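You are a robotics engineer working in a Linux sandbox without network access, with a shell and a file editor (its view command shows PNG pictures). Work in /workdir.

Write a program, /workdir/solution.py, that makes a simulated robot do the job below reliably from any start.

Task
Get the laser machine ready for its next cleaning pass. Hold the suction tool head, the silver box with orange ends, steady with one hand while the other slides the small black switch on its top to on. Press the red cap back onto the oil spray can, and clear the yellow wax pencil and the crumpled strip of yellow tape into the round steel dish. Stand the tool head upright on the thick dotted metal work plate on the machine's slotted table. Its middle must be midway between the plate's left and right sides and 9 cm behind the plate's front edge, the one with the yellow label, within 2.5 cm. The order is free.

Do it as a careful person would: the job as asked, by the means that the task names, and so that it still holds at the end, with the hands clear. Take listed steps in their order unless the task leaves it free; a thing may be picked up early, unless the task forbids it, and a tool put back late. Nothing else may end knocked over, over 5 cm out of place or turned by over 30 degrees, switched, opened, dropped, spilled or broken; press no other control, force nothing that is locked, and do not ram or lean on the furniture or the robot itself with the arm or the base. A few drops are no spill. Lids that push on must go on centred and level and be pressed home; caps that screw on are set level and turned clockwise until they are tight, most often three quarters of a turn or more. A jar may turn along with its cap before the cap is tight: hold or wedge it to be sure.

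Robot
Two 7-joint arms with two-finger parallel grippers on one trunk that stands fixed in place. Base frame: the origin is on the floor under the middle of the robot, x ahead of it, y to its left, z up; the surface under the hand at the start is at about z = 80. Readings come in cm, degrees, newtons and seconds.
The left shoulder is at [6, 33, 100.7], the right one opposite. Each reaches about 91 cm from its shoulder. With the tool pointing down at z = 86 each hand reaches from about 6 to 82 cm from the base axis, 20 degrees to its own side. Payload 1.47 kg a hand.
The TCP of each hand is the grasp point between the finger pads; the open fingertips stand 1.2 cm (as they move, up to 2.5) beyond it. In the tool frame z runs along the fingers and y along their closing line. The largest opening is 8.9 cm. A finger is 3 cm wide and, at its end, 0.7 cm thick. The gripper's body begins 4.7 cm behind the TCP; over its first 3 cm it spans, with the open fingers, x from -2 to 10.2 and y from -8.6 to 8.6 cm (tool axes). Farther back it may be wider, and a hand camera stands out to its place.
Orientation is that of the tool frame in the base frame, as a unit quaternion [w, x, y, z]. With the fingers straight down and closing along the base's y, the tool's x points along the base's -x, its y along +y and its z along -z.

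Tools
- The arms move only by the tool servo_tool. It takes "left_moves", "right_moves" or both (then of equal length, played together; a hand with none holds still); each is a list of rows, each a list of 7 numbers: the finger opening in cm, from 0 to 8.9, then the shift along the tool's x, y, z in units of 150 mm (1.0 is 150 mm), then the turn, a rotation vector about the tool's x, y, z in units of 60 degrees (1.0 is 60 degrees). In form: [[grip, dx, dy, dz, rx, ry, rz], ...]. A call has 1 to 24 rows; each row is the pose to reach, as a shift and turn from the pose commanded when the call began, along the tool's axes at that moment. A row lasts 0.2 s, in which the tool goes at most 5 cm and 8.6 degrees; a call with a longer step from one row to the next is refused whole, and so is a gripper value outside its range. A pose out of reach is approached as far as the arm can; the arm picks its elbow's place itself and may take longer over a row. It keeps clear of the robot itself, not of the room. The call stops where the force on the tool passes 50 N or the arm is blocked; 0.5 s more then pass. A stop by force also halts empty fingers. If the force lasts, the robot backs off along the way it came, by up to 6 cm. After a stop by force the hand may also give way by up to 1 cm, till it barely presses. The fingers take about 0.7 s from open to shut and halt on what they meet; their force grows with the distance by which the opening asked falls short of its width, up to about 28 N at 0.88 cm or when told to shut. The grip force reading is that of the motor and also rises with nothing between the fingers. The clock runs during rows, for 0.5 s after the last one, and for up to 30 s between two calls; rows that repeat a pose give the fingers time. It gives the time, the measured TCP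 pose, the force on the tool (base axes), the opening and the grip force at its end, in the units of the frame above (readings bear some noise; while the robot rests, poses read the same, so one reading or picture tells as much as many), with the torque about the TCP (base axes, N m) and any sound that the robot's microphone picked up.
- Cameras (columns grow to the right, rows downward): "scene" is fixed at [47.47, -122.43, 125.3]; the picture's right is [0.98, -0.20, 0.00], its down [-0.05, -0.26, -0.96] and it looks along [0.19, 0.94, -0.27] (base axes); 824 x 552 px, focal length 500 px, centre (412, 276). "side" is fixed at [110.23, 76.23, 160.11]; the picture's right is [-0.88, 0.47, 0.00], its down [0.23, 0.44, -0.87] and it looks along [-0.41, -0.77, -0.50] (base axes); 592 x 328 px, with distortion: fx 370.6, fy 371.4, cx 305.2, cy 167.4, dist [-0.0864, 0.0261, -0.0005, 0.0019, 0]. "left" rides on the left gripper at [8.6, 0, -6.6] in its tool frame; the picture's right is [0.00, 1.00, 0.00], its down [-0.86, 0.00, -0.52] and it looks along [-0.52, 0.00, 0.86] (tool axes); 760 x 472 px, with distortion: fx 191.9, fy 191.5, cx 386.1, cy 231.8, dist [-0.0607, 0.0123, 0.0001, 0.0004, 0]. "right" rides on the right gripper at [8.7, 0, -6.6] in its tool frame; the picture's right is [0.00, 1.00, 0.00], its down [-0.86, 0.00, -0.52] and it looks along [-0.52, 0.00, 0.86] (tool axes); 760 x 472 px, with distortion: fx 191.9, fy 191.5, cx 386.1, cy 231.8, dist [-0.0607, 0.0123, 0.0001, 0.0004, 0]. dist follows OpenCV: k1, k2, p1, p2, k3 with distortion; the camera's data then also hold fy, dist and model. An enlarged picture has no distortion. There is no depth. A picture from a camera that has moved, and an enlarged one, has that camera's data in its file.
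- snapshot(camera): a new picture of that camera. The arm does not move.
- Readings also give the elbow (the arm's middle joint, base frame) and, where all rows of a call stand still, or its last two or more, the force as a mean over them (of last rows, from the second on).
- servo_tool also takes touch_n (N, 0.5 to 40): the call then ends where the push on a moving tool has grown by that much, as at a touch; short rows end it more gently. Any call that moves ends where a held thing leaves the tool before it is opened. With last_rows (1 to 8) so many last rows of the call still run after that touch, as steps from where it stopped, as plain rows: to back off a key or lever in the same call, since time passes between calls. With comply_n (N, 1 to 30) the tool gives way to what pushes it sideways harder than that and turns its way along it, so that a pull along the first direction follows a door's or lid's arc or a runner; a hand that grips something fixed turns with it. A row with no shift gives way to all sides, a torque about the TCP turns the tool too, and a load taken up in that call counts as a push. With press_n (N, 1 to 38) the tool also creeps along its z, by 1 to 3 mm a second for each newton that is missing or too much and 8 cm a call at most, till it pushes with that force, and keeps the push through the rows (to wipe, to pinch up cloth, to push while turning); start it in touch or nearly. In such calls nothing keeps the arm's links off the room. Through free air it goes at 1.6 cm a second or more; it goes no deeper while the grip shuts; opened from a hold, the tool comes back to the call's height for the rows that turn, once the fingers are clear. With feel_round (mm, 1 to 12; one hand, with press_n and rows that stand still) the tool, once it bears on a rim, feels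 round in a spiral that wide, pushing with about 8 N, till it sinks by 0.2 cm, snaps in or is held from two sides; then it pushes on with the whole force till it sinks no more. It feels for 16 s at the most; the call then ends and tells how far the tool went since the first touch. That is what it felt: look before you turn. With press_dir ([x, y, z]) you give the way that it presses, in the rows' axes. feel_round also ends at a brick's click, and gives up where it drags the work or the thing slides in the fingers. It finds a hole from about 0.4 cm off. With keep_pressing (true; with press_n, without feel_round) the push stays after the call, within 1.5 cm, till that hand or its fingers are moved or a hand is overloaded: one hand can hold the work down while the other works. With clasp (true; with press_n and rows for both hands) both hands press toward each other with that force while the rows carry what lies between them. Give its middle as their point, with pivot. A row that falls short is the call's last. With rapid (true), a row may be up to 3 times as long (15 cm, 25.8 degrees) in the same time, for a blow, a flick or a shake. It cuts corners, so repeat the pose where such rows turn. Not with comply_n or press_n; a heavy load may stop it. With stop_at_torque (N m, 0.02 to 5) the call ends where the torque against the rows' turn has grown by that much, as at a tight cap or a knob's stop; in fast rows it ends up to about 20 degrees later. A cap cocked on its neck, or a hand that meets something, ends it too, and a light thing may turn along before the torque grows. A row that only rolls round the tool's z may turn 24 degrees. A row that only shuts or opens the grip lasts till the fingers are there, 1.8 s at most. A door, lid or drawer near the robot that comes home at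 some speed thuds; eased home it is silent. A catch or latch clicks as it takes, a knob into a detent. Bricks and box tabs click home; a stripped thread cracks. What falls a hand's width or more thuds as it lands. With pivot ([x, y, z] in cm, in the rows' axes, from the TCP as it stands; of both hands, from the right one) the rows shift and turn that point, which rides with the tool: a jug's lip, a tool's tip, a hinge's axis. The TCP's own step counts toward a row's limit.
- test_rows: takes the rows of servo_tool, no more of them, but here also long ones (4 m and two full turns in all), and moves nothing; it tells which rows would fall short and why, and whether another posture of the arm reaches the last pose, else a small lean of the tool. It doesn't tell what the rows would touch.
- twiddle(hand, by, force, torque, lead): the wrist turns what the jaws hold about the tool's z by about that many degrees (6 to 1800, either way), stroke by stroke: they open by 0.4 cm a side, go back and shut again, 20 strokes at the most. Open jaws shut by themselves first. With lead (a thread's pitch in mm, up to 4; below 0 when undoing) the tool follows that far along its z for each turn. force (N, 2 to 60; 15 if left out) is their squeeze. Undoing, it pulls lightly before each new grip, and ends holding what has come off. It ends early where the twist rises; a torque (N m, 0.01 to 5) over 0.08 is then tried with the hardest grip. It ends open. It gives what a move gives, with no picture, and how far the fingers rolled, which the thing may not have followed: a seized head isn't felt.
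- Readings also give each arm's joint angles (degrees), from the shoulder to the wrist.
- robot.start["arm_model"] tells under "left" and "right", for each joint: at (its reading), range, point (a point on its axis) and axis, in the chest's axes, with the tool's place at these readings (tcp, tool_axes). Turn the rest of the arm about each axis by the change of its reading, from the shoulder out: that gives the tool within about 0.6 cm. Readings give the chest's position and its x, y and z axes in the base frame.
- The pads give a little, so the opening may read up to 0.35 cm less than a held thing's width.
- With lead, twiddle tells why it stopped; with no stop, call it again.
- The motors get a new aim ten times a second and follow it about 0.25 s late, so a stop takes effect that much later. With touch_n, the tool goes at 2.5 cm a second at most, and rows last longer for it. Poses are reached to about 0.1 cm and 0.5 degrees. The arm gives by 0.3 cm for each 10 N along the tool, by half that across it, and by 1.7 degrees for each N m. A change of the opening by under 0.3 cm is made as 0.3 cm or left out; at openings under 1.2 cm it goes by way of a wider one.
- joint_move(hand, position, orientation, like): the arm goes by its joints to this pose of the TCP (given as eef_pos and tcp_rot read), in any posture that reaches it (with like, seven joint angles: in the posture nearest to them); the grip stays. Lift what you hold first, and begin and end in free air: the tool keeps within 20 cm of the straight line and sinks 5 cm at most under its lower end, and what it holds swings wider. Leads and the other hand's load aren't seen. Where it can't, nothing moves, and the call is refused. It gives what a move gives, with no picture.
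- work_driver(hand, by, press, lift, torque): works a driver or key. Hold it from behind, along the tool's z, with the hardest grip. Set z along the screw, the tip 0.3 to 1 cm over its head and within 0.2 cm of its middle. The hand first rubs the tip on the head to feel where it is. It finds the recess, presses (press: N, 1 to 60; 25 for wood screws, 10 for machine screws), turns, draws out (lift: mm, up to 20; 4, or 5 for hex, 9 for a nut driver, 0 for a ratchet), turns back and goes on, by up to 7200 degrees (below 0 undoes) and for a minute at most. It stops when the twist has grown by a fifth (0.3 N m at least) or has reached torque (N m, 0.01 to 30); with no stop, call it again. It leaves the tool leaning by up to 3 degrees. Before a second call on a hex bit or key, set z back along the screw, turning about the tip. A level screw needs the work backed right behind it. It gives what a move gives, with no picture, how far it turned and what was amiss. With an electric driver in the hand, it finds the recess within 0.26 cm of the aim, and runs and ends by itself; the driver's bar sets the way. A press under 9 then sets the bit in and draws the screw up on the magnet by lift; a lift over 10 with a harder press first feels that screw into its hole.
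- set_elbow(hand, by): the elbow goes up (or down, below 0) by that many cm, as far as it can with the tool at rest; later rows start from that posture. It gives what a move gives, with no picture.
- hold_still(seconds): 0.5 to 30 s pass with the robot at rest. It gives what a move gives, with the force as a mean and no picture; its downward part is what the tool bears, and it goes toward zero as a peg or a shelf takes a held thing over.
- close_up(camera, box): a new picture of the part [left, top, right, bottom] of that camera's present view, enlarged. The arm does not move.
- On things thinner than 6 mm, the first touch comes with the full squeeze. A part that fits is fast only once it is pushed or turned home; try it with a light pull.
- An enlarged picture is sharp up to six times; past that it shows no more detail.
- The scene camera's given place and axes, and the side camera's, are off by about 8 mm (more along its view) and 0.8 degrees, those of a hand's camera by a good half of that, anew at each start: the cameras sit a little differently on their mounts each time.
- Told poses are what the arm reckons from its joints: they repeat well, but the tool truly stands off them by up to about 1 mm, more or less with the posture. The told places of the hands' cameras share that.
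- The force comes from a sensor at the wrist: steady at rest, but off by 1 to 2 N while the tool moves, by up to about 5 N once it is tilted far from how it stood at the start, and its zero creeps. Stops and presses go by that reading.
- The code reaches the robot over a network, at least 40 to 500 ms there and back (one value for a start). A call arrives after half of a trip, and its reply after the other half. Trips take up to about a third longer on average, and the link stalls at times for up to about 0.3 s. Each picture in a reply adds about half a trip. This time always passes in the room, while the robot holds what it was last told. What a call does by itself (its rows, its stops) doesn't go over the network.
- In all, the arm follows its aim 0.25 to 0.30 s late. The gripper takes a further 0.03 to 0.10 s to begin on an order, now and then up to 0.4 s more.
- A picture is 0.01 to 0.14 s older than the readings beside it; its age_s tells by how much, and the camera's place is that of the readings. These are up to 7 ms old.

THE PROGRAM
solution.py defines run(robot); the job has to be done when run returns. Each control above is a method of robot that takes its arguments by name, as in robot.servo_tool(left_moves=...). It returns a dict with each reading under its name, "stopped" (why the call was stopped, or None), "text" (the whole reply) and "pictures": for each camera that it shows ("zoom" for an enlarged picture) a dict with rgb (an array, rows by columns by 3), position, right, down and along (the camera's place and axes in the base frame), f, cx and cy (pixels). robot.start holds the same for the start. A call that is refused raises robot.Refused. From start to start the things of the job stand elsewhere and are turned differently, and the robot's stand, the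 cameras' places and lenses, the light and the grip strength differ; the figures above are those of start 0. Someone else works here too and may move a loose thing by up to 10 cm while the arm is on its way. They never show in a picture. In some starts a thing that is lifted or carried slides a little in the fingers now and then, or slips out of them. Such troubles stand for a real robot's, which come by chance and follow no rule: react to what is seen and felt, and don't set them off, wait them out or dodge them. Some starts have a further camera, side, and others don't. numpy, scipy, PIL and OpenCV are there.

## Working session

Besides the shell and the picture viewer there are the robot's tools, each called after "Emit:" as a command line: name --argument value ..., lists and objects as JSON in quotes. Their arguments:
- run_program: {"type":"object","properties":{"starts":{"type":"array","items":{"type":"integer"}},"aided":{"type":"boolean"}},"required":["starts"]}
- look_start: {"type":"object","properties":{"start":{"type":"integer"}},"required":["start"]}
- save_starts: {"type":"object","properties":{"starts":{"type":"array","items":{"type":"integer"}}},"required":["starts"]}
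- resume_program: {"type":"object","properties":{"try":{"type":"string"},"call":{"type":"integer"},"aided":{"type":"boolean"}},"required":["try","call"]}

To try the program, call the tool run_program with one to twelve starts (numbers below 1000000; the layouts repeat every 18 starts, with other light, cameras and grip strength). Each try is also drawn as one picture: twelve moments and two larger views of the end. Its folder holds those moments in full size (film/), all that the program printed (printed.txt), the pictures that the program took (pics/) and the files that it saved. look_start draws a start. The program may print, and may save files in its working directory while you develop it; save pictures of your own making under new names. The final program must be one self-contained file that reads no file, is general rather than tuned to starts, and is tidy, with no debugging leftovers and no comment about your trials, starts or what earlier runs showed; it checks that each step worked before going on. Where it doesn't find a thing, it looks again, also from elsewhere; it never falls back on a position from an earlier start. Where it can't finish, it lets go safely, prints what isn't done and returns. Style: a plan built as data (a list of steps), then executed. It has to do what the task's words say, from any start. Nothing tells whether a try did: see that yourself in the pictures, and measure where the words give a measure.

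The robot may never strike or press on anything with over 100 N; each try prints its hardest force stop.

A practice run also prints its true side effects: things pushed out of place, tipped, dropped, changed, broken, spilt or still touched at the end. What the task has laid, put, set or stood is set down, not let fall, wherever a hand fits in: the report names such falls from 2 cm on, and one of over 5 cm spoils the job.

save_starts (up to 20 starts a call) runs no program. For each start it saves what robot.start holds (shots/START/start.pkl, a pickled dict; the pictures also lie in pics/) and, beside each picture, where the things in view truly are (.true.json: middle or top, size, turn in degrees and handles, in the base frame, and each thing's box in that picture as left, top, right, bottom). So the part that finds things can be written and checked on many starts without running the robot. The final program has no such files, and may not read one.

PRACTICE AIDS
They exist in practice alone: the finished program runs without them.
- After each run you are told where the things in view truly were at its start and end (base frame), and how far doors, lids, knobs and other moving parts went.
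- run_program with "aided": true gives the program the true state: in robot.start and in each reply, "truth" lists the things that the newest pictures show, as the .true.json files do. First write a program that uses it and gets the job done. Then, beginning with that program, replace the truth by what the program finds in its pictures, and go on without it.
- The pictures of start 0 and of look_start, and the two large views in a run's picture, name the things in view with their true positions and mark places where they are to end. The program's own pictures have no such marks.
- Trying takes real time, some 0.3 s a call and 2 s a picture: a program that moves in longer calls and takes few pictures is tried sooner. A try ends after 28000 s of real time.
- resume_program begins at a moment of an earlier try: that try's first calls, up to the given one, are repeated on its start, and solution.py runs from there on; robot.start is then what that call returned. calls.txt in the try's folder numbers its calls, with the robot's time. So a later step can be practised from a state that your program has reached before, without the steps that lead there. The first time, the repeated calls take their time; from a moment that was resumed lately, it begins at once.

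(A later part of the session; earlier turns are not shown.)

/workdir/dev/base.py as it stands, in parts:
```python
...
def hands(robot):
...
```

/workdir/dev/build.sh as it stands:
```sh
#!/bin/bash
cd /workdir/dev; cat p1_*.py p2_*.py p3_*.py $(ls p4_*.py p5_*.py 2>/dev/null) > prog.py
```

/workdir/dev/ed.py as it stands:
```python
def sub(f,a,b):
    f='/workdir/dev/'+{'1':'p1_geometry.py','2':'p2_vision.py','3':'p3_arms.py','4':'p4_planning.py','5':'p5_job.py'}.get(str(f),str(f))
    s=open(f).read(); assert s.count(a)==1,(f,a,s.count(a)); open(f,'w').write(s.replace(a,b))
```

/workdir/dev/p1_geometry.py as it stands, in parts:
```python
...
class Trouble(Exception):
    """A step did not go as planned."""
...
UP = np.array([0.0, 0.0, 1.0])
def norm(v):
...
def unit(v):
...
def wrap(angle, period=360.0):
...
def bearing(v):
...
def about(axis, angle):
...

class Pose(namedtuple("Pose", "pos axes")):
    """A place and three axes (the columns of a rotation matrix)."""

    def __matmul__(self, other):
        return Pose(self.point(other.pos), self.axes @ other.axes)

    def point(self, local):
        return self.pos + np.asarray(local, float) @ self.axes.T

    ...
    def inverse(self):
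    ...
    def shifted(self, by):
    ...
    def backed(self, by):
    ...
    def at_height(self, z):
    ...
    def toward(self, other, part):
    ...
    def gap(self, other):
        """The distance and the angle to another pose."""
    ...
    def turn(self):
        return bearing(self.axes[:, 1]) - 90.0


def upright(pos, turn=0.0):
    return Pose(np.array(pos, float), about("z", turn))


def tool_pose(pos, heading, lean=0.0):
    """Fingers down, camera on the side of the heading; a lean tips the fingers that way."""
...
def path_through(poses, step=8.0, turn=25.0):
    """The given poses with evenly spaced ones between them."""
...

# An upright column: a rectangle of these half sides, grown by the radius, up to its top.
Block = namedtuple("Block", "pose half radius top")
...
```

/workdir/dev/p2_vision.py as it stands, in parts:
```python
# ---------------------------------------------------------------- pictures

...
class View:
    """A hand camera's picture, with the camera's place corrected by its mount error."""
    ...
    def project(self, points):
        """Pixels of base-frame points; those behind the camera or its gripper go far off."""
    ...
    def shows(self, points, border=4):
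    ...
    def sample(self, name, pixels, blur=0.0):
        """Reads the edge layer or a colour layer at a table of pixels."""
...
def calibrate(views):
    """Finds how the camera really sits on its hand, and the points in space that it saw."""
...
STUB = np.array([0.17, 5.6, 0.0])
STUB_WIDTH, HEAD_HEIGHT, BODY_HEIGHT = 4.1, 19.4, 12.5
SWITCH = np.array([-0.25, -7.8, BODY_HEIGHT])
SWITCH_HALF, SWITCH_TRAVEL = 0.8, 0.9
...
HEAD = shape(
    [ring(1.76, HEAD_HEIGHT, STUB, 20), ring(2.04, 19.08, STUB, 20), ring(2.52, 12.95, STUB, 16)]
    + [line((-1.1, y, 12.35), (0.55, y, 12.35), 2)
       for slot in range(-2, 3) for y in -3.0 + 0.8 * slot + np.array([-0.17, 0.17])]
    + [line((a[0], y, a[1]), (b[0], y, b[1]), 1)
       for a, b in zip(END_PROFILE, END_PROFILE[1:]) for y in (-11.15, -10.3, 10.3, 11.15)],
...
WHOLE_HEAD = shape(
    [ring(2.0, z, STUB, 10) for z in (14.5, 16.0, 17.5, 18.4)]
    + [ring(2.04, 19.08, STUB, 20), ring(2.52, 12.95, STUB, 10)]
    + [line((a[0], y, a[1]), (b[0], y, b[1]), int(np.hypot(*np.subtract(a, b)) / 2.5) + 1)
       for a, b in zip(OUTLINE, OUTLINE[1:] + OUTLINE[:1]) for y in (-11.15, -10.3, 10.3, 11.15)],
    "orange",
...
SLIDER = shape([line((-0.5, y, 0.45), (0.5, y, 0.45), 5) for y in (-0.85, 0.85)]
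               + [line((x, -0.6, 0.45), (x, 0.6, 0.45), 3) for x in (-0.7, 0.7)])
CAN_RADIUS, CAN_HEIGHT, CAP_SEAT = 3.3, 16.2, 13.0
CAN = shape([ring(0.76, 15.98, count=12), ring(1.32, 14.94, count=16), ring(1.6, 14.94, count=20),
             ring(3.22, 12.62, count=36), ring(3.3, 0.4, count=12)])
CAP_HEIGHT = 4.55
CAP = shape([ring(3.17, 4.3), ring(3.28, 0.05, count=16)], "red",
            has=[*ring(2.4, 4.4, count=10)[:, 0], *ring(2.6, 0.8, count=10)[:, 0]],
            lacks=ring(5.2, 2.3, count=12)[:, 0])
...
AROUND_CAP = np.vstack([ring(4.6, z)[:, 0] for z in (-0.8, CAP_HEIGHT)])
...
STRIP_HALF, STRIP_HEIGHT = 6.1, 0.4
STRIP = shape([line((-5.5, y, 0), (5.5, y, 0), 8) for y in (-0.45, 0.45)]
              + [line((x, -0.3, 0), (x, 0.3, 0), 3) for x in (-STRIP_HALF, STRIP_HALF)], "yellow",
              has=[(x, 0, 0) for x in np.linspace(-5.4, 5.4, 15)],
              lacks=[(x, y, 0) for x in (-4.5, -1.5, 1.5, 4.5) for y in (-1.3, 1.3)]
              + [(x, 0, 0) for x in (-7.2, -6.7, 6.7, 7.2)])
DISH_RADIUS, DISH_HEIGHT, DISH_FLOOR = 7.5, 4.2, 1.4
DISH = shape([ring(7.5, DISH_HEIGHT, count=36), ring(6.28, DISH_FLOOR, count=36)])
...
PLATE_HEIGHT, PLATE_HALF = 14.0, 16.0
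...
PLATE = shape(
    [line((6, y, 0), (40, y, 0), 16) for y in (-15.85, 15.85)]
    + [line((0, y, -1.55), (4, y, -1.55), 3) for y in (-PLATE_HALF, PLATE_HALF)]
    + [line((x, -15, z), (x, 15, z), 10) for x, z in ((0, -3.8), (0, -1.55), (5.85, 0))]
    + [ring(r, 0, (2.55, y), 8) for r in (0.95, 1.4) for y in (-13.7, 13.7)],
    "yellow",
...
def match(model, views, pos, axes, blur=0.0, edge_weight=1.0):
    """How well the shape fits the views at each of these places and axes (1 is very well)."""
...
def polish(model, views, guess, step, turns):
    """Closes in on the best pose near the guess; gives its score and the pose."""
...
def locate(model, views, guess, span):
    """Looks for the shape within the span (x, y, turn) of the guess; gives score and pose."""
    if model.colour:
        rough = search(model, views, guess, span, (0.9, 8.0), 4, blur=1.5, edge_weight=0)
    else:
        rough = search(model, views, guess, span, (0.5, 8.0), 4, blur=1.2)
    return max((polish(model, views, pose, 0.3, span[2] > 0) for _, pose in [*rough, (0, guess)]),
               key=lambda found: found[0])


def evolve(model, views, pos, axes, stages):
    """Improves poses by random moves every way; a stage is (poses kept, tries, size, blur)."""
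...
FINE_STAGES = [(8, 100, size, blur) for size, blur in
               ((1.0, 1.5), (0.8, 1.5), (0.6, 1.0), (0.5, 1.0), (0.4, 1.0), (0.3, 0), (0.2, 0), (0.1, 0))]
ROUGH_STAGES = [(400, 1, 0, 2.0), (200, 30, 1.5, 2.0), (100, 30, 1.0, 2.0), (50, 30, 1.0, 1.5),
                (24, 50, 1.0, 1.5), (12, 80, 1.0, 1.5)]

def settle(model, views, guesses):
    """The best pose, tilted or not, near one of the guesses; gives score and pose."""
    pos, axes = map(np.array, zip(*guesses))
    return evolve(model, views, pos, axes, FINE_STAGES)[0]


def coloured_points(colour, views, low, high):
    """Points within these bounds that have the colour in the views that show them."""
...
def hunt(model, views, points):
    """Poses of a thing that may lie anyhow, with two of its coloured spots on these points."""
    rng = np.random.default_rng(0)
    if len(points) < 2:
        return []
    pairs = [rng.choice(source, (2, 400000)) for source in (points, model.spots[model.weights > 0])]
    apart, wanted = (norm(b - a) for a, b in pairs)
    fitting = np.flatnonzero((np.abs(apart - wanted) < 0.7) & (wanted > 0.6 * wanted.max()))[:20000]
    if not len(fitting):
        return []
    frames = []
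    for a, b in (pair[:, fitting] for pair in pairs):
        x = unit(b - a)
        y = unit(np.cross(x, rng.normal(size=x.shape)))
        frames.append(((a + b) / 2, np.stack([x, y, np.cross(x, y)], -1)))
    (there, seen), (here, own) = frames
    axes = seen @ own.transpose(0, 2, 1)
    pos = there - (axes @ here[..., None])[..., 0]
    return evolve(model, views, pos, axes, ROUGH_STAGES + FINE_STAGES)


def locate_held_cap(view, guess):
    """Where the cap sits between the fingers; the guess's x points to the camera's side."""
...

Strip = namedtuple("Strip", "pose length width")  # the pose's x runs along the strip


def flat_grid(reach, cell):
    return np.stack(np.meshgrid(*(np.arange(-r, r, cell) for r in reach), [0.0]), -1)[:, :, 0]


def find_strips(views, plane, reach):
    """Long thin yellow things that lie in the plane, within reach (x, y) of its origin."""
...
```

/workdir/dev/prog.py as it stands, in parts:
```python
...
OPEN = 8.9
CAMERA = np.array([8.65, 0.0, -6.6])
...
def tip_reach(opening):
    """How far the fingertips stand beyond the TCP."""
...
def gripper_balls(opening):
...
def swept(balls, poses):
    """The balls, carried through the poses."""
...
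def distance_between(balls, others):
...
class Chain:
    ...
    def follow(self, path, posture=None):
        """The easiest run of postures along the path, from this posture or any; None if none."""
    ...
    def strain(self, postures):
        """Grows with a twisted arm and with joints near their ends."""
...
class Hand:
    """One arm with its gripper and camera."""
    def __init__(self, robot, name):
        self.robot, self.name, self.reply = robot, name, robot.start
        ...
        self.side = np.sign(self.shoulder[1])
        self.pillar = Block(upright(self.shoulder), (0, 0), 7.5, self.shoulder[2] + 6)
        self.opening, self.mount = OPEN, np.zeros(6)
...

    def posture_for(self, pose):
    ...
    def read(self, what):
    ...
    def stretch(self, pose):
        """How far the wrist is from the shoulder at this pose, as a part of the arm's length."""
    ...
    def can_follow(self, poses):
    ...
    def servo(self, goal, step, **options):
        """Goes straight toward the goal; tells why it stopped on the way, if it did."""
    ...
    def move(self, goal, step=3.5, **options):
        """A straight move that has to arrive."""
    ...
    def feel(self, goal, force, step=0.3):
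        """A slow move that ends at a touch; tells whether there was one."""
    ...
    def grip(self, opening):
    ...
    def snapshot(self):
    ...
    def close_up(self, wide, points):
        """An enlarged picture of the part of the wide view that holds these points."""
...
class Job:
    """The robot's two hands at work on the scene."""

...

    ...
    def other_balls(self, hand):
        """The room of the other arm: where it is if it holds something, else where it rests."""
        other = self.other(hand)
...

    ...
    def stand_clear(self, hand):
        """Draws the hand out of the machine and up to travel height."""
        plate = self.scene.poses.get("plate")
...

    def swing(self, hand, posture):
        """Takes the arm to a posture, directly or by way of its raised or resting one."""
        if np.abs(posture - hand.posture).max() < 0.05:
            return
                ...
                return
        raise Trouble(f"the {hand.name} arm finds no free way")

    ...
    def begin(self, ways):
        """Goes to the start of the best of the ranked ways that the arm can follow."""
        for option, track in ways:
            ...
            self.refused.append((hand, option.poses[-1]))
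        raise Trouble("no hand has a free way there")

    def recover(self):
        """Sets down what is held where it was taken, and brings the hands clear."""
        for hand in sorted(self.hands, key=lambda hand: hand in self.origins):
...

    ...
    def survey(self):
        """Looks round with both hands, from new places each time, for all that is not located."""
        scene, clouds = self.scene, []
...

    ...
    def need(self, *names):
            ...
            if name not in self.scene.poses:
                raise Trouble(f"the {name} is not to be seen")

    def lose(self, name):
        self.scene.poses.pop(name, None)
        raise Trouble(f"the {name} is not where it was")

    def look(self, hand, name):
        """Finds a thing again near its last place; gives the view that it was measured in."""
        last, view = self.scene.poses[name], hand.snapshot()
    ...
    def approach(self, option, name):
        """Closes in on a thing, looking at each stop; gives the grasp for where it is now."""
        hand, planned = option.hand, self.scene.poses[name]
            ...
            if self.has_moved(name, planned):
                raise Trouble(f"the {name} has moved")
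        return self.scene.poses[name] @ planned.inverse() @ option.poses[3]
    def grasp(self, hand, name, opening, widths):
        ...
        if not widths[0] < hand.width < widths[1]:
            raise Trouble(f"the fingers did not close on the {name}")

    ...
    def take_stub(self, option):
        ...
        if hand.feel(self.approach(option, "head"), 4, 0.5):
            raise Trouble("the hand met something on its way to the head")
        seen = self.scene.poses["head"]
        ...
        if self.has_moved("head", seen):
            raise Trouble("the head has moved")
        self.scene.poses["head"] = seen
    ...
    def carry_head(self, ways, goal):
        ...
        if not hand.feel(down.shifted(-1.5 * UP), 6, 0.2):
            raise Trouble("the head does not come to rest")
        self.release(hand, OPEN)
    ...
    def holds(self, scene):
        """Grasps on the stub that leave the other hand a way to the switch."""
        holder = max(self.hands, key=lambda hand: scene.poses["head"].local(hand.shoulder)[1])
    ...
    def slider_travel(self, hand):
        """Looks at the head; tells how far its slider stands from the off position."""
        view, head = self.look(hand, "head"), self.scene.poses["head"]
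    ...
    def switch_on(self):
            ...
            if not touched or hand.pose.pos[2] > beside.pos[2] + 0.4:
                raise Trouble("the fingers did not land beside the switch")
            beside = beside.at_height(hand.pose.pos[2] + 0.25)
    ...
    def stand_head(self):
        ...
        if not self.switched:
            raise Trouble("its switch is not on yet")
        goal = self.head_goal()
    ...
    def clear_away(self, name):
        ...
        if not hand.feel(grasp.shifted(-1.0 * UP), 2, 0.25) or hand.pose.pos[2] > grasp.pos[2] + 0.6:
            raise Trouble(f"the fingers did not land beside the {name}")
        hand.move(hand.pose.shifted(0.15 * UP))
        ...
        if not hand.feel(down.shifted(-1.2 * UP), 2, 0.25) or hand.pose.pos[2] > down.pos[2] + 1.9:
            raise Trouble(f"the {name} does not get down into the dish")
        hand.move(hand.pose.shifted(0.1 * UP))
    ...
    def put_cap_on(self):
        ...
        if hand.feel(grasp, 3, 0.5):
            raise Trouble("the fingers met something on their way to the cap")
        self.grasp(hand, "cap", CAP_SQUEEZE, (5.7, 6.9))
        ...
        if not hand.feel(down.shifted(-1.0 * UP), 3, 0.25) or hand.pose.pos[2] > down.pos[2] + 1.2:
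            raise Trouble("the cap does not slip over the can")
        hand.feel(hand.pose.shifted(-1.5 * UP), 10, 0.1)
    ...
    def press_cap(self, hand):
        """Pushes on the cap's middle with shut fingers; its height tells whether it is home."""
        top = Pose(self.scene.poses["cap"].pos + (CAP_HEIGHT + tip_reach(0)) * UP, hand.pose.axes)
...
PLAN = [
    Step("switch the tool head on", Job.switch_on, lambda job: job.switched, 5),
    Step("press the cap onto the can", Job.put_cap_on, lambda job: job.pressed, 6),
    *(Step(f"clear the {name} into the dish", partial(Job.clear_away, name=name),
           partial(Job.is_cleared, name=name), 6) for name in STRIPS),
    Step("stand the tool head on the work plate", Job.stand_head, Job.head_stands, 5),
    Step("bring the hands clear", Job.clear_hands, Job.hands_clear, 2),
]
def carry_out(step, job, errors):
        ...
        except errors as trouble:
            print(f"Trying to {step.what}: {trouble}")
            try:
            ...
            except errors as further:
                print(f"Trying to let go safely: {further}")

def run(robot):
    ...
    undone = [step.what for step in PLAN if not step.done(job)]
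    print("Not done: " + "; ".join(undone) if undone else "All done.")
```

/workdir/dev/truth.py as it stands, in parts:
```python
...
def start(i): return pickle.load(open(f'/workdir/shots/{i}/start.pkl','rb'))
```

```bash
cd /workdir && cp -r dev dev_v1 && python - <<'E'
import sys; sys.path.insert(0,'dev')
from ed import sub
# ---- geometry
s=open('dev/p1_geometry.py').read(); a=s.index('# An upright column')
s=s[:a]+'''# A column that reaches down from its pose: a rectangle of these half sides, grown by the radius.
Block = namedtuple("Block", "pose half radius depth wall", defaults=[np.inf])


def distance_to_block(points, block):
    local = block.pose.local(points)
    across = norm(np.maximum(np.abs(local[..., :2]) - block.half, 0)) - block.radius
    across = np.maximum(across, -across - block.wall)
    along = np.maximum(local[..., 2], -local[..., 2] - block.depth)
    outside = np.hypot(np.maximum(across, 0), np.maximum(along, 0))
    return outside + np.minimum(np.maximum(across, along), 0)


'''
open('dev/p1_geometry.py','w').write(s)
sub(1,'''        return bearing(self.axes[:, 1]) - 90.0
''','''        return bearing(self.axes[:, 1]) - 90.0

    @property
    def tilt(self):
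        return float(np.degrees(np.arccos(np.clip(self.axes[2, 2], -1, 1))))
''')
sub(3,'Block(upright(self.shoulder), (0, 0), 7.5, self.shoulder[2] + 6)','Block(upright(self.shoulder + 6 * UP), (0, 0), 7.5, np.inf)')
# ---- vision
s=open('dev/p2_vision.py').read(); a=s.index('Strip = namedtuple'); s=s[:a]; open('dev/p2_vision.py','w').write(s)
sub(1,'''class Pose(''','''def flat_grid(reach, cell):
    return np.stack(np.meshgrid(*(np.arange(-r, r, cell) for r in reach), [0.0]), -1)[:, :, 0]


class Pose(''')
sub(2,'''    """Looks for the shape within the span (x, y, turn) of the guess; gives score and pose."""''','''    """Scored poses of the shape within the span (x, y, turn) of the guess."""''')
sub(2,'''    return max((polish(model, views, pose, 0.3, span[2] > 0) for _, pose in [*rough, (0, guess)]),
               key=lambda found: found[0])
''','''    return [polish(model, views, pose, 0.3, span[2] > 0) for _, pose in [*rough, (0, guess)]]


def best_of(found):
    return max(found, key=lambda pair: pair[0], default=(-np.inf, None))
''')
sub(2,'''    """The best pose, tilted or not, near one of the guesses; gives score and pose."""
    pos, axes = map(np.array, zip(*guesses))
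    return evolve(model, views, pos, axes, FINE_STAGES)[0]''','''    """Scored poses, tilted or not, near the guesses."""
    pos, axes = map(np.array, zip(*guesses))
    return evolve(model, views, pos, axes, FINE_STAGES)''')
sub(2,'''    """Poses of a thing that may lie anyhow, with two of its coloured spots on these points."""''','''    """Scored poses of a thing that lies anyhow, with two of its coloured spots on these points."""''')
sub(2,'''ROUGH_STAGES = [(400, 1, 0, 2.0), (200, 30, 1.5, 2.0), (100, 30, 1.0, 2.0), (50, 30, 1.0, 1.5),
                (24, 50, 1.0, 1.5), (12, 80, 1.0, 1.5)]''','''ROUGH_STAGES = [(1000, 1, 0, 2.0), (500, 30, 1.5, 2.0), (250, 30, 1.0, 2.0), (100, 30, 1.0, 1.5),
                (40, 50, 1.0, 1.5), (16, 80, 1.0, 1.5)]''')
E
cat > dev/p4_planning.py <<'E'
# ---------------------------------------------------------------- the scene

BENCH = 80.0
BENCH_MIDDLE, BENCH_REACH = np.array([40.0, -5.0, BENCH]), (28.0, 62.0)
TRAVEL_HEIGHT = BENCH + 31.0
STRIPS = ("first strip", "second strip")

# Each thing: its shape when upright, the turn to search over, the least score that counts as
# seen, whether it is measured in an enlarged picture, and its shape if it may have fallen.
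Kind = namedtuple("Kind", "shape turns least enlarge fallen")
KINDS = {"plate": Kind(PLATE, 16, 0.4, True, None),
         "can": Kind(CAN, 0, 0.2, True, None),
         "dish": Kind(DISH, 0, 0.2, False, None),
         "head": Kind(HEAD, 180, 0.6, True, WHOLE_HEAD),
         "cap": Kind(CAP, 0, 0.5, False, CAP),
         **{name: Kind(STRIP, 90, 0.6, False, STRIP) for name in STRIPS}}

# The room that things take: the owner, the middle of the top in its axes, and a block's sizes.
SOLIDS = {"head": ("head", (0, 0, 12.8), (3.25, 11.25), 0.0, 12.8),
          "stub": ("head", STUB + HEAD_HEIGHT * UP, (0, 0), 2.1, 7.0),
          "can": ("can", CAN_HEIGHT * UP, (0, 0), CAN_RADIUS, CAN_HEIGHT),
          "cap": ("cap", CAP_HEIGHT * UP, (0, 0), CAN_RADIUS, CAP_HEIGHT),
          "dish": ("dish", DISH_HEIGHT * UP, (0, 0), DISH_RADIUS, DISH_HEIGHT, 1.1),
          **{name: (name, STRIP_HEIGHT * UP, (STRIP_HALF - 0.5, 0), 0.5, 0.8) for name in STRIPS},
          "plate": ("plate", (23, 0, 0), (23, 19), 0.0, 4.0),
          "table": ("plate", (24, 0, -4), (25.5, 45), 0.0, 3.0),
          "rails": ("plate", (0, -6, -8.5), (10, 39), 0.0, 6.0),
          "laser": ("plate", (43.5, 0, 100), (30, 45), 0.0, 86.5),
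          "hoses": ("plate", (0, -44, 100), (4, 11), 0.0, 110.0)}


def stands(pose):
    return pose.tilt < 12


class Scene:
    """Where the things were last seen, and what else is in the way."""

    def __init__(self):
        self.poses, self.views = {}, []
        self.clutter = cKDTree(np.zeros((1, 3)))

    def supposing(self, **poses):
        scene = copy(self)
        scene.poses = {**self.poses, **poses}
        return scene

    @property
    def front(self):
        """How far ahead the work plate begins."""
        return self.poses["plate"].pos[0] if "plate" in self.poses else 80.0

    def find(self, name):
        """Searches the views for a thing; gives its score and its pose."""
        kind, views = KINDS[name], self.views
        if name in STRIPS:
            return self.find_strip(name)
        guess, reach = upright(BENCH_MIDDLE), BENCH_REACH
        if name == "plate":
            guess, reach = upright((82, -20, BENCH + PLATE_HEIGHT)), (20, 40)
        score, pose = best_of(locate(kind.shape, views, guess, (*reach, kind.turns)))
        if kind.fallen:
            points = coloured_points(kind.fallen.colour, views, (10, -70, BENCH),
                                     (self.front + 30, 60, BENCH + 30))
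            other_score, other = best_of(settle(kind.fallen, views, [pose])
                                         + hunt(kind.fallen, views, points))
            if not stands(other) or other.gap(pose)[0] > 2:
                return other_score, self.levelled(other)
        return score, pose

    def find_strip(self, name):
        """One that lies outside the dish comes first."""
        points = coloured_points("yellow", self.views, (8, -70, BENCH - 0.5),
                                 (self.front - 15, 60, BENCH + 7))
        for other in STRIPS:
            if other in self.poses:
                points = points[distance_to_block(points, self.block(other)) > 0.8]
        inside = np.array([self.in_dish(point) for point in points], bool)
        for some in (points[~inside], points):
            score, pose = best_of(self.not_taken(name, hunt(STRIP, self.views, some)))
            if score > KINDS[name].least:
                along = pose.axes[:, 0]
                pitch = np.degrees(np.arcsin(along[2]))
                return score, self.levelled(Pose(pose.pos, about("z", bearing(along))
                                                 @ about("y", -pitch)), STRIP_HEIGHT)
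        return best_of([])

    def not_taken(self, name, found):
        """Drops the poses in which the other strip is known to lie."""
        others = [self.poses[other] for other in STRIPS
                  if name in STRIPS and other != name and other in self.poses]
        return [(score, pose) for score, pose in found
                if not any(norm(other.local(pose.pos) / (6, 1.2, 4)) < 1
                           and abs(wrap(pose.turn - other.turn, 180)) < 15 for other in others)]

    def levelled(self, pose, height=0.0):
        """The pose set straight on the bench or the plate, if it is about there."""
        for level in (BENCH + height, BENCH + PLATE_HEIGHT + height):
            if stands(pose) and abs(pose.pos[2] - level) < 0.7:
                return upright(pose.pos, pose.turn).at_height(level)
        return pose

    def in_dish(self, point):
        return "dish" in self.poses and norm((point - self.poses["dish"].pos)[:2]) < DISH_RADIUS

    def block(self, name):
        owner, top, *sizes = SOLIDS[name]
        return Block(self.poses[owner] @ upright(top), *sizes)

    def blocks(self, ignore=()):
        return [self.block(name) for name, (owner, *_) in SOLIDS.items()
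                if owner in self.poses and name not in ignore]

    def room(self, balls, ignore=(), more=()):
        """The gap between the balls and each thing that is not ignored."""
        gaps = [distance_to_block(balls[:, :3], block) for block in [*self.blocks(ignore), *more]]
        gaps.append(self.clutter.query(balls[:, :3])[0] - 1.0)
        return (np.array(gaps) - balls[:, 3]).min(1)

    def keep_clutter(self, cloud):
        """Keeps the points that show something else standing on the bench."""
        cloud = cloud[(cloud[:, 2] > BENCH + 1.5) & (cloud[:, 2] < BENCH + 14)]
        for block in self.blocks():
            cloud = cloud[distance_to_block(cloud, block._replace(wall=np.inf)) > 2.5]
        cloud = cloud[cKDTree(cloud).query_ball_point(cloud, 4.0, return_length=True) > 4]
        self.clutter = cKDTree(np.vstack([np.zeros(3), *(cloud - 2 * k * UP for k in range(5))]))

    def unevenness(self, points):
        """Tells a bare stretch of bench (near 0) from one with something lying on it."""
        strengths = [np.where(view.shows(points),
                              norm(view.sample("edges", view.project(points), 1.0)), 1.0)
                     for view in self.views]
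        return float(np.percentile(np.percentile(strengths, 20, axis=0), 98))


# ---------------------------------------------------------------- choosing a way to move

# A way to do something: the tool's poses in order, the things that it may come close to, and
# the balls through which a load passes.
Option = namedtuple("Option", "cost hand poses opening ignore load", defaults=[np.zeros((0, 4))])


def crowding(*gaps):
    return sum(np.inf if gap < 0.3 else 0.12 * max(5.0 - gap, 0.0) ** 2 for gap in gaps)


def overhead(hand, pose):
    """The pose at travel height from which the hand comes down to this one."""
    high = pose.at_height(max(TRAVEL_HEIGHT, pose.pos[2] + 3))
    while hand.stretch(high) > 0.92:
        high = high.shifted(unit((hand.shoulder - high.pos) * (1, 1, 0)))
    return high


def rank(scene, options, other_balls, hands, posture=None):
    """The options that are clear and in reach, best first, each with its arm's postures."""
    pillars, rated, ranked = [hand.pillar for hand in hands], [], []
    for option in options:
        if max(map(option.hand.stretch, option.poses)) < 1.04:
            gripper = swept(gripper_balls(option.opening), option.poses)
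            balls = np.vstack([option.load, gripper])
            cost = crowding(*scene.room(balls, option.ignore, pillars),
                            distance_between(balls, other_balls(option.hand)))
            if (gripper[:, 2] - gripper[:, 3])[gripper[:, 3] > 1.5].min() > BENCH + 1:
                rated.append((option.cost + cost, option))
    for cost, option in sorted(rated, key=lambda pair: pair[0]):
        if cost == np.inf or len(ranked) >= 8:
            break
        chain = option.hand.chain
        track = chain.follow(path_through(option.poses, 12.0), posture)
        if track is not None:
            balls = np.vstack([chain.balls(step) for step in track])
            cost += 0.3 * chain.strain(track).max() + crowding(
                *scene.room(balls), distance_between(balls, other_balls(option.hand)),
                (balls[:, 2] - balls[:, 3]).min() - BENCH)
            if cost < np.inf:
                ranked.append((cost, option, track))
    return [(option, track) for _, option, track in sorted(ranked, key=lambda entry: entry[0])]


STUB_GRIP = STUB + 16.7 * UP
GOAL_DEPTH, GOAL_SLACK, HEAD_CLEARANCE = 9.2, 1.6, 2.0
CAP_GRIP, CAP_SQUEEZE = 3.2, 5.6
STRIP_OPENING = 3.5
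HEAD_BALLS = np.array([(0, y, z, 3.25) for y in (-8, -4, 0, 4, 8) for z in (3.25, 9.5)])
STRIP_BALLS = np.array([(x, 0, 0, 0.7) for x in (-5.5, -2.8, 0, 2.8, 5.5)])


def stub_approach(scene, hand, heading, lean, back=9.0):
    """The poses that lead to a grasp on the head's stub, from above and from behind."""
    grasp = tool_pose(scene.poses["head"].point(STUB_GRIP), heading, lean)
    hover, near = (grasp.shifted(about("z", heading) @ by)
                   for by in ((-back, 0, 10), (-0.6 * back, 0, 5.5)))
    return [overhead(hand, hover), hover, near, grasp]


def hold_options(scene, hand):
    head = scene.poses["head"]
    outward = bearing(head.point(STUB) - hand.shoulder)
    for swerve, lean in product((0, -15, 15, -30, 30), (45, 60, 75, 30)):
        poses = stub_approach(scene, hand, outward + swerve, lean)
        reach_over = norm(head.local(poses[-1].point(CAMERA))[:2] - SWITCH[:2])
        yield Option(abs(swerve) / 40 + abs(lean - 50) / 40 + max(15 - reach_over, 0) / 2,
                     hand, poses, OPEN, ["stub"])


def push_options(scene, hand):
    """Shut fingers come down beside the slider, with their flat side toward it."""
    head = scene.poses["head"]
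    for heading, lean in product((head.turn, head.turn + 180), (0, 15, 30)):
        pose = tool_pose(head.point(SWITCH + (0, 2.3, 0)), heading, lean)
        pose = pose.shifted(-pose.axes @ (-0.7 * (lean > 0), 0, tip_reach(0)))
        hover = pose.shifted(7 * UP)
        yield Option(lean / 15, hand, [overhead(hand, hover), hover, pose], 0.0, ["head"])


def carry_options(scene, hands, goal):
    """The standing head goes by its stub: up, across, down at the goal; the hand backs off."""
    head = scene.poses["head"]
    height = max(head.pos[2], goal.pos[2]) + HEAD_CLEARANCE
    way = [head.at_height(height), goal.at_height(height), goal]
    load = swept(HEAD_BALLS, [head.shifted(2 * UP), *way])
    for hand, swerve, lean, back in product(hands, range(-45, 46, 15),
                                            (65, 55, 75, 45, 30, 15), (9, 5)):
        outward = bearing(goal.point(STUB) - hand.shoulder)
        heading = head.turn + swerve + 180 * (abs(wrap(outward - goal.turn)) > 90)
        poses = stub_approach(scene, hand, heading, lean, back)
        poses += [pose @ head.inverse() @ poses[-1] for pose in way]
        yield Option(abs(swerve) / 20 + abs(lean - 60) / 40 - back / 20, hand,
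                     [*poses, poses[-1].backed(12)], OPEN,
                     ["head", "stub", "plate", "table", "rails"], load)


def righting_options(scene, hands, goal):
    """The fallen head swings up about its foot, turning in the fingers, and goes to the goal."""
    head = scene.poses["head"]
    foot = min((upright((x, 0, 0)) for x in FOOT), key=lambda edge: (head @ edge).pos[2])
    lying, stub = head @ foot, head.point(STUB_GRIP)
    fall = np.copysign(head.tilt, head.axes[:, 2] @ about("z", head.turn)[:, 0])
    for drag in (0, 8, 16):
        risen = upright(lying.pos + drag * unit((stub - lying.pos) * (1, 1, 0)), head.turn)
        way = [lying.toward(risen, part) @ foot.inverse() for part in (0.2, 0.4, 0.6, 0.8, 1)]
        height = max(way[-1].pos[2], goal.pos[2]) + HEAD_CLEARANCE
        way += [way[-1].at_height(height), goal.at_height(height), goal]
        load = swept(HEAD_BALLS, way[2:])
        for hand, side, first, last in product(hands, (1, -1), range(-30, 46, 15), (55, 30, 0, -25)):
            grasp = tool_pose(stub, head.turn + 90 - 90 * side, first)
            leans = np.interp(range(len(way)), (-1, 4), (first, last))
            poses = [overhead(hand, grasp.backed(13)), grasp.backed(13), grasp.backed(7), grasp]
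            poses += [tool_pose(pose.point(STUB_GRIP), pose.turn + 90 - 90 * side, lean)
                      for pose, lean in zip(way, leans)]
            across = side * fall + first
            if 30 < abs(across) < 100:
                yield Option(abs(across - last) / 40 + drag / 10, hand,
                             [*poses, poses[-1].backed(12)], OPEN, ["head", "stub", "rails"], load)


def head_spots(scene):
    """Bare places on the bench for the head, the nearest first."""
    head, plate = scene.poses["head"], scene.poses["plate"]
    turn = head.turn + wrap(plate.turn - head.turn, 180)
    spots = [upright((x, y, BENCH), turn) for x in np.arange(34, scene.front - 16, 3.0)
             for y in np.arange(-44, 16, 4.0)]
    for spot in sorted(spots, key=lambda spot: norm(spot.pos - head.pos)):
        balls = swept(HEAD_BALLS * (1, 1, 0, 1), [spot])
        if (scene.room(balls, ["head", "stub"]).min() > 3
                and scene.unevenness(spot.point(flat_grid((4.5, 12.5), 0.5))) < 0.2):
            yield spot


def pick_options(scene, hands, name, target):
    """Grasps on the cap or a strip from which the same hand can go on to the target."""
    thing = scene.poses[name]
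    if name == "cap":
        grips, opening, leans = product([0.0], range(0, 360, 20)), OPEN, [0]
        height = CAP_GRIP
    else:
        grips, opening, leans = product([0, -2, 2, -4, 4], (0, 180)), STRIP_OPENING, [0, 25]
        height = tip_reach(opening) - STRIP_HEIGHT
    for (shift, heading), hand, lean in product(grips, hands, leans):
        grasp = thing @ tool_pose((shift, 0, height), heading, lean)
        swing = bearing(target - hand.shoulder) - bearing(thing.pos - hand.shoulder)
        ahead = tool_pose(target, thing.turn + heading + swing, lean)
        poses = [overhead(hand, grasp), grasp.shifted(12 * UP), grasp.shifted(6.5 * UP), grasp,
                 overhead(hand, grasp), ahead.at_height(BENCH + 25)]
        twist = abs(wrap(thing.turn + heading - bearing(thing.pos - hand.shoulder)))
        cost = abs(shift) / 2 + lean / 15 + twist / 150 + 2 * hand.stretch(poses[-1]) ** 4
        yield Option(cost, hand, poses, opening, [name])
        if name in STRIPS and scene.in_dish(thing.pos):
            yield Option(cost + 6, hand, poses, opening, STRIPS)


def laying_options(scene, hand, held):
    """Ways to lay the held strip in the middle of the dish, across one that is there."""
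    inside = [pose.turn for name, pose in scene.poses.items()
              if name in STRIPS and scene.in_dish(pose.pos)]
    for turn, height in product(range(0, 360, 20), (5.8, 10, 21)):
        place = upright(scene.poses["dish"].pos + (DISH_FLOOR + STRIP_HEIGHT) * UP, turn)
        down = place @ held.inverse()
        rise = BENCH + height + down.pos[2] - place.pos[2]
        way = [hand.pose, hand.pose.at_height(max(rise, hand.pose.pos[2])), down.at_height(rise)]
        load = swept(STRIP_BALLS, [pose @ held for pose in way])
        alongside = any(abs(wrap(turn - other, 180)) < 35 for other in inside)
        yield Option(hand.pose.gap(down)[1] / 150 + height / 10 + alongside, hand, [*way, down], 2.5,
                     ["dish", *STRIPS], load)


def capping_options(scene, hand, held):
    """Ways to bring the camera, and then the held cap, over the can."""
    can = scene.poses["can"]
    for turn in range(-180, 180, 20):
        down = upright(can.pos + CAP_SEAT * UP, (hand.pose @ held).turn + turn) @ held.inverse()
        over = down.shifted((CAN_HEIGHT - CAP_SEAT + 2.5) * UP)
        viewing = over.shifted(-CAMERA[0] * over.axes[:, 0] * (1, 1, 0))
        yield Option(abs(turn) / 100, hand,
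                     [hand.pose, hand.pose.at_height(over.pos[2]), viewing, over, down], 7.5, ["can"])


E
python - <<'E'
import sys; sys.path.insert(0,'dev')
from ed import sub
sub(2,'STUB_WIDTH, HEAD_HEIGHT, BODY_HEIGHT = 4.1, 19.4, 12.5\n','STUB_WIDTH, HEAD_HEIGHT, BODY_HEIGHT, FOOT = 4.1, 19.4, 12.5, (-3.15, 1.3)\n')
E
cat > dev/p5_job.py <<'E'
# ---------------------------------------------------------------- the job

# Where the left hand looks from (x, y, height, heading, lean); the right one mirrors it.
OUTLOOKS = [(44, 18, 34, -115, 15), (42, 8, 32, -45, 50), (55, 20, 34, 0, 65),
            (40, 25, 34, 0, 25), (36, 42, 36, 60, 25)]


class Job:
    """The robot's two hands at work on the scene."""

    def __init__(self, robot):
        self.hands = [Hand(robot, name) for name in ("left", "right")]
        self.first_pictures = dict(robot.start["pictures"])
        self.scene, self.surveys = Scene(), 0
        self.refused, self.origins, self.achieved = [], {}, set()

    # ---- getting about

    def other(self, hand):
        return self.hands[hand is self.hands[0]]

    def other_balls(self, hand):
        """The room of the other arm: where it is if it holds something, else where it rests."""
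        other = self.other(hand)
        return other.balls(None if other in self.origins else other.rest)

    def rank(self, options, scene=None, posture=None):
        fresh = [option for option in options
                 if not any(hand is option.hand and max(pose.gap(option.poses[-1])) < 2
                            for hand, pose in self.refused)]
        return rank(scene or self.scene, fresh, self.other_balls, self.hands, posture)

    def stand_clear(self, hand):
        """Draws the hand out of the machine and up to travel height."""
        beyond = hand.pose.pos[0] - (self.scene.front - 18)
        if beyond > 6:
            if hand.pose.pos[2] < TRAVEL_HEIGHT - 3:
                hand.servo(hand.pose.backed(6), 2.0)
            out = hand.pose.shifted((-beyond, 0, 0))
            hand.servo(out.at_height(max(out.pos[2], TRAVEL_HEIGHT)), 3.5)
        if hand.pose.pos[2] < TRAVEL_HEIGHT - 3:
            hand.servo(hand.pose.shifted(6 * UP), 2.0)
            hand.servo(overhead(hand, hand.pose), 3.5)

    def swing(self, hand, posture):
        """Takes the arm to a posture, directly or by way of its raised or resting one."""
        if np.abs(posture - hand.posture).max() < 0.05:
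            return
        self.stand_clear(hand)
        for stops in ([posture], [hand.raised, posture], [hand.rest, posture]):
            steps = np.vstack([np.linspace(a, b, 14)[1:]
                               for a, b in zip([hand.posture, *stops], stops)])
            balls = np.vstack([hand.balls(step) for step in steps])
            if min(*self.scene.room(balls), distance_between(balls, self.other(hand).balls())) > 1:
                for stop in stops:
                    hand.swing(stop)
                return
        raise Trouble(f"the {hand.name} arm finds no free way")

    def park(self, hand):
        self.swing(hand, hand.rest)

    def begin(self, ways):
        """Goes to the start of the best of the ranked ways that the arm can follow."""
        for option, track in ways:
            hand = option.hand
            if self.other(hand) not in self.origins:
                self.park(self.other(hand))
            self.refused.append((hand, option.poses[-1]))
            if hand not in self.origins:
                self.swing(hand, track[0])
            if hand.can_follow(option.poses):
                self.refused.pop()
                return option
        raise Trouble("no hand has a free way there")

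    def recover(self):
        """Sets down what is held where it was taken, and brings the hands clear."""
        for hand in sorted(self.hands, key=lambda hand: hand in self.origins):
            origin = self.origins.pop(hand, None)
            if origin and hand.holds() and hand.pose.gap(origin)[0] > 1:
                height = max(hand.pose.pos[2], origin.pos[2]) + 3
                hand.servo(hand.pose.at_height(height), 2.0)
                hand.servo(origin.at_height(height), 3.0)
                hand.feel(origin.shifted(-2 * UP), 4)
            if origin:
                hand.grip(OPEN if hand.pose.pos[2] > BENCH + 8 else min(hand.width + 2, OPEN))
            self.stand_clear(hand)

    # ---- looking

    def survey(self):
        """Looks round with both hands, from new places each time, for all that is not located."""
        scene, clouds = self.scene, []
        shift = np.array([-4 * (self.surveys % 2), 7 * (self.surveys % 3), 0])
        self.surveys += 1
        scene.views = []
        for hand in self.hands:
            first = self.first_pictures.pop(hand.name, None)
            views = [View(first, hand.mount)] if first else []
            self.park(self.other(hand))
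            for *place, heading, lean in OUTLOOKS:
                pose = tool_pose((place + shift) * (1, hand.side, 1) + BENCH * UP,
                                 heading * hand.side, lean)
                self.swing(hand, hand.posture_for(pose))
                hand.grip(OPEN)
                views.append(hand.snapshot())
            hand.mount, cloud = calibrate(views)
            scene.views += views
            clouds.append(cloud)
        for name, kind in KINDS.items():
            if name not in scene.poses:
                score, pose = scene.find(name)
                if score > kind.least / 3:
                    scene.poses[name] = pose
        if self.surveys == 1:
            scene.keep_clutter(np.vstack(clouds))

    def need(self, *names):
        if any(name not in self.scene.poses for name in names):
            self.survey()
        for name in names:
            if name not in self.scene.poses:
                raise Trouble(f"the {name} is not to be seen")

    def look(self, hand, name, leniency=1.0):
        """Finds a thing again near its last place; gives the view that it was measured in."""
        kind, last, view = KINDS[name], self.scene.poses.pop(name), hand.snapshot()
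        model = kind.shape if stands(last) else kind.fallen
        found = self.scene.not_taken(name, locate(model, [view], last, (12, 12, kind.turns)))
        score, pose = best_of((score - 0.02 * last.gap(pose)[0], pose) for score, pose in found)
        if kind.enlarge and stands(last):
            view = hand.close_up(view, pose.point(model.strokes[:, 0]))
            score, pose = polish(model, [view], pose, 0.2, kind.turns > 0)
        if score * leniency < kind.least:
            raise Trouble(f"the {name} is not where it was")
        self.scene.poses[name] = pose
        return view

    def has_moved(self, name, planned):
        distance, angle = planned.gap(self.scene.poses[name])
        return distance > 2 or angle > 10

    def approach(self, option, name):
        """Closes in on a thing, looking at each stop; gives the grasp for where it is now."""
        hand, planned = option.hand, self.scene.poses[name]
        hand.grip(option.opening)
        for pose in option.poses[1:3]:
            hand.move(self.scene.poses[name] @ planned.inverse() @ pose)
            self.look(hand, name, 1.0 if stands(planned) else 1.5)
            if self.has_moved(name, planned):
                raise Trouble(f"the {name} has moved")
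        return self.scene.poses[name] @ planned.inverse() @ option.poses[3]

    def grasp(self, hand, name, opening, widths):
        self.origins[hand] = hand.pose
        hand.grip(opening)
        if not widths[0] < hand.width < widths[1]:
            raise Trouble(f"the fingers did not close on the {name}")

    def take_up(self, hand, name):
        """From here on the thing is in the hand, not in the scene; gives its pose in the hand."""
        return hand.pose.inverse() @ self.scene.poses.pop(name)

    def carry(self, hand, name, poses, step=3.5):
        for pose in poses:
            hand.move(pose, step)
            if not hand.holds():
                raise Trouble(f"the {name} has left the fingers")

    def release(self, hand, name, opening, place):
        if not hand.holds():
            raise Trouble(f"the {name} has left the fingers")
        hand.grip(opening)
        del self.origins[hand]
        self.scene.poses[name] = place

    # ---- the tool head

    def take_stub(self, option):
        hand = option.hand
        if hand.feel(self.approach(option, "head"), 4, 0.5):
            raise Trouble("the hand met something on its way to the head")
        seen = self.scene.poses["head"]
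        if stands(seen):
            self.look(hand, "head", 2.0)
            if self.has_moved("head", seen):
                raise Trouble("the head has moved")
            self.scene.poses["head"] = seen
        self.grasp(hand, "head", 0.0, (STUB_WIDTH - 0.5, STUB_WIDTH + 0.7))

    def held_head(self, hand, held):
        """Where the head is in the hand now; it may have slid, or swung between the fingers."""
        guesses = [hand.pose @ Pose(np.zeros(3), about("y", swing)) @ held
                   for swing in range(-48, 49, 8)]
        score, head = best_of(settle(HEAD, [hand.snapshot()], guesses))
        seen = hand.pose.inverse() @ head
        distance, angle = seen.gap(held)
        return seen if score > KINDS["head"].least and (distance > 1 or angle > 4) else held

    def carry_head(self, ways, goal):
        option = self.begin(ways)
        hand, (*way, down, _) = option.hand, option.poses[3:]
        self.take_stub(option)
        fallen, held = not stands(self.scene.poses["head"]), self.take_up(hand, "head")
        if fallen:
            error, held = hand.pose.pos - way[0].pos, down.inverse() @ goal
            self.carry(hand, "head", [pose.shifted(error) for pose in way[1:-1]], 1.5)
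            held = self.held_head(hand, held)
            height = way[-1].pos[2]
        else:
            height = way[1].pos[2]
            self.carry(hand, "head", [hand.pose.at_height(height)])
        over = (goal @ held.inverse()).at_height(height)
        distance = hand.pose.gap(over)[0]
        self.carry(hand, "head", [over.toward(hand.pose, min(10 / max(distance, 1), 1))])
        self.carry(hand, "head", [over], 1.5)
        down = goal @ self.held_head(hand, held).inverse()
        self.carry(hand, "head", [down.shifted(1.2 * UP)], 1.0)
        if not hand.feel(down.shifted(-1.5 * UP), 8, 0.3):
            raise Trouble("the head does not come to rest")
        self.release(hand, "head", OPEN, goal)
        hand.move(hand.pose.backed(12), 2.0)
        self.look(hand, "head")

    def ways_with_head(self, plan):
        """What the plan offers; a head that is fallen or badly placed first goes to a good spot."""
        standing = stands(self.scene.poses["head"])
        ways = plan(self.scene) if standing else []
        if not ways:
            for spot in head_spots(self.scene):
                if len(plan(self.scene.supposing(head=spot))) > 2:
                    moves = carry_options if standing else righting_options
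                    carries = self.rank(moves(self.scene, self.hands, spot))
                    if carries:
                        self.carry_head(carries, spot)
                        return plan(self.scene)
        return ways

    def holds(self, scene):
        """Grasps on the stub that leave the other hand a way to the switch."""
        holder = max(self.hands, key=lambda hand: scene.poses["head"].local(hand.shoulder)[1])
        return [(option, track) for option, track in self.rank(hold_options(scene, holder), scene)[:4]
                if rank(scene, push_options(scene, self.other(holder)),
                        lambda _: holder.balls(track[-1]), self.hands)]

    def slider_travel(self, hand):
        """Looks at the head; tells how far its slider stands from the off position."""
        view, head = self.look(hand, "head"), self.scene.poses["head"]
        travels = np.arange(-0.4, SWITCH_TRAVEL + 0.4, 0.03)
        pos = head.point(SWITCH - travels[:, None] * (0, 1, 0))
        return travels[match(SLIDER, [view], pos, head.axes, 1.0).argmax()]

    def switch_on(self):
        self.need("head", "plate")
        hold = self.begin(self.ways_with_head(self.holds))
        self.take_stub(hold)
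        holder, planned = hold.hand, self.scene.poses["head"]
        push = self.begin(self.rank(push_options(self.scene, self.other(holder))))
        hand = push.hand
        hand.move(push.poses[1])
        hand.grip(0.0)
        if self.slider_travel(hand) < 0.7 * SWITCH_TRAVEL:
            head = self.scene.poses["head"]
            beside = head @ planned.inverse() @ push.poses[2]
            hand.move(beside.shifted(2 * UP))
            touched = hand.feel(beside.shifted(-0.8 * UP), 2, 0.2)
            if not touched or hand.pose.pos[2] > beside.pos[2] + 0.4:
                raise Trouble("the fingers did not land beside the switch")
            beside = beside.at_height(hand.pose.pos[2] + 0.25)
            hand.move(beside)
            hand.feel(beside.shifted(-2.2 * head.axes[:, 1]), 7, 0.15)
            hand.move(beside)
            hand.move(push.poses[1])
        if self.slider_travel(hand) < 0.7 * SWITCH_TRAVEL:
            raise Trouble("the slider has not gone over")
        self.achieved.add("switch")
        self.park(hand)
        self.release(holder, "head", OPEN, self.scene.poses["head"])
        holder.move(hold.poses[1], 2.0)

    def stand_head(self):
        self.need("head", "plate")
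        if "switch" not in self.achieved:
            raise Trouble("its switch is not on yet")

        def goal(scene):
            head, plate = scene.poses["head"], scene.poses["plate"]
            return plate @ upright((GOAL_DEPTH, 0, 0), 180 * (abs(wrap(head.turn - plate.turn)) > 90))

        self.carry_head(self.ways_with_head(lambda scene: self.rank(
            carry_options(scene, self.hands, goal(scene)), scene)), goal(self.scene))
        if self.scene.poses["head"].gap(goal(self.scene))[0] > GOAL_SLACK:
            raise Trouble("the head stands off its place")
        self.achieved.add("head")

    # ---- the pencil and the tape

    def clear_away(self, name):
        self.need(name, "dish")
        scene = self.scene
        option = self.begin(self.rank(pick_options(scene, self.hands, name, scene.poses["dish"].pos)))
        hand, grasp = option.hand, self.approach(option, name)
        hand.move(grasp.shifted(2.5 * UP))
        if hand.feel(grasp.shifted(-0.8 * UP), 2, 0.25):
            if hand.pose.pos[2] > grasp.pos[2] + 0.6:
                raise Trouble(f"the fingers did not land beside the {name}")
            hand.move(hand.pose.shifted(0.15 * UP))
        self.grasp(hand, name, 0.0, (0.4, 2.6))
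        held = self.take_up(hand, name)
        held = Pose(held.pos * (1, 0, 1), held.axes)
        for _ in range(3):
            planned = scene.poses["dish"]
            option = self.begin(self.rank(laying_options(scene, hand, held), posture=hand.posture))
            self.carry(hand, name, option.poses[1:3])
            self.look(hand, "dish")
            if not self.has_moved("dish", planned):
                break
        middle = scene.poses["dish"] @ planned.inverse() @ option.poses[3] @ held
        for shift in (0, 1, -1):
            place = middle @ upright((shift, 0, 0))
            down = place @ held.inverse()
            self.carry(hand, name, [down.shifted(3.6 * UP)])
            if hand.feel(down.shifted(-1.2 * UP), 2, 0.3) and hand.pose.pos[2] < down.pos[2] + 1.9:
                break
        else:
            raise Trouble(f"the {name} does not get down into the dish")
        hand.move(hand.pose.shifted(0.1 * UP))
        self.release(hand, name, hand.width + 0.9, place.shifted(0.3 * UP))
        hand.move(hand.pose.shifted(12 * UP), 2.0)
        self.look(hand, name, 1.3)
        if norm(scene.poses[name].pos - middle.pos) > 3:
            raise Trouble(f"the {name} does not lie in the dish")
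        self.achieved.add(name)

    # ---- the cap

    def cap_sits(self):
        poses = self.scene.poses
        return norm(poses["cap"].pos - poses["can"].pos - CAP_SEAT * UP) < 1.0

    def held_cap(self, hand, held):
        guess, wide = hand.pose @ held, hand.snapshot()
        score, cap = locate_held_cap(hand.close_up(wide, guess.point(AROUND_CAP)), guess)
        if score < 0.5:
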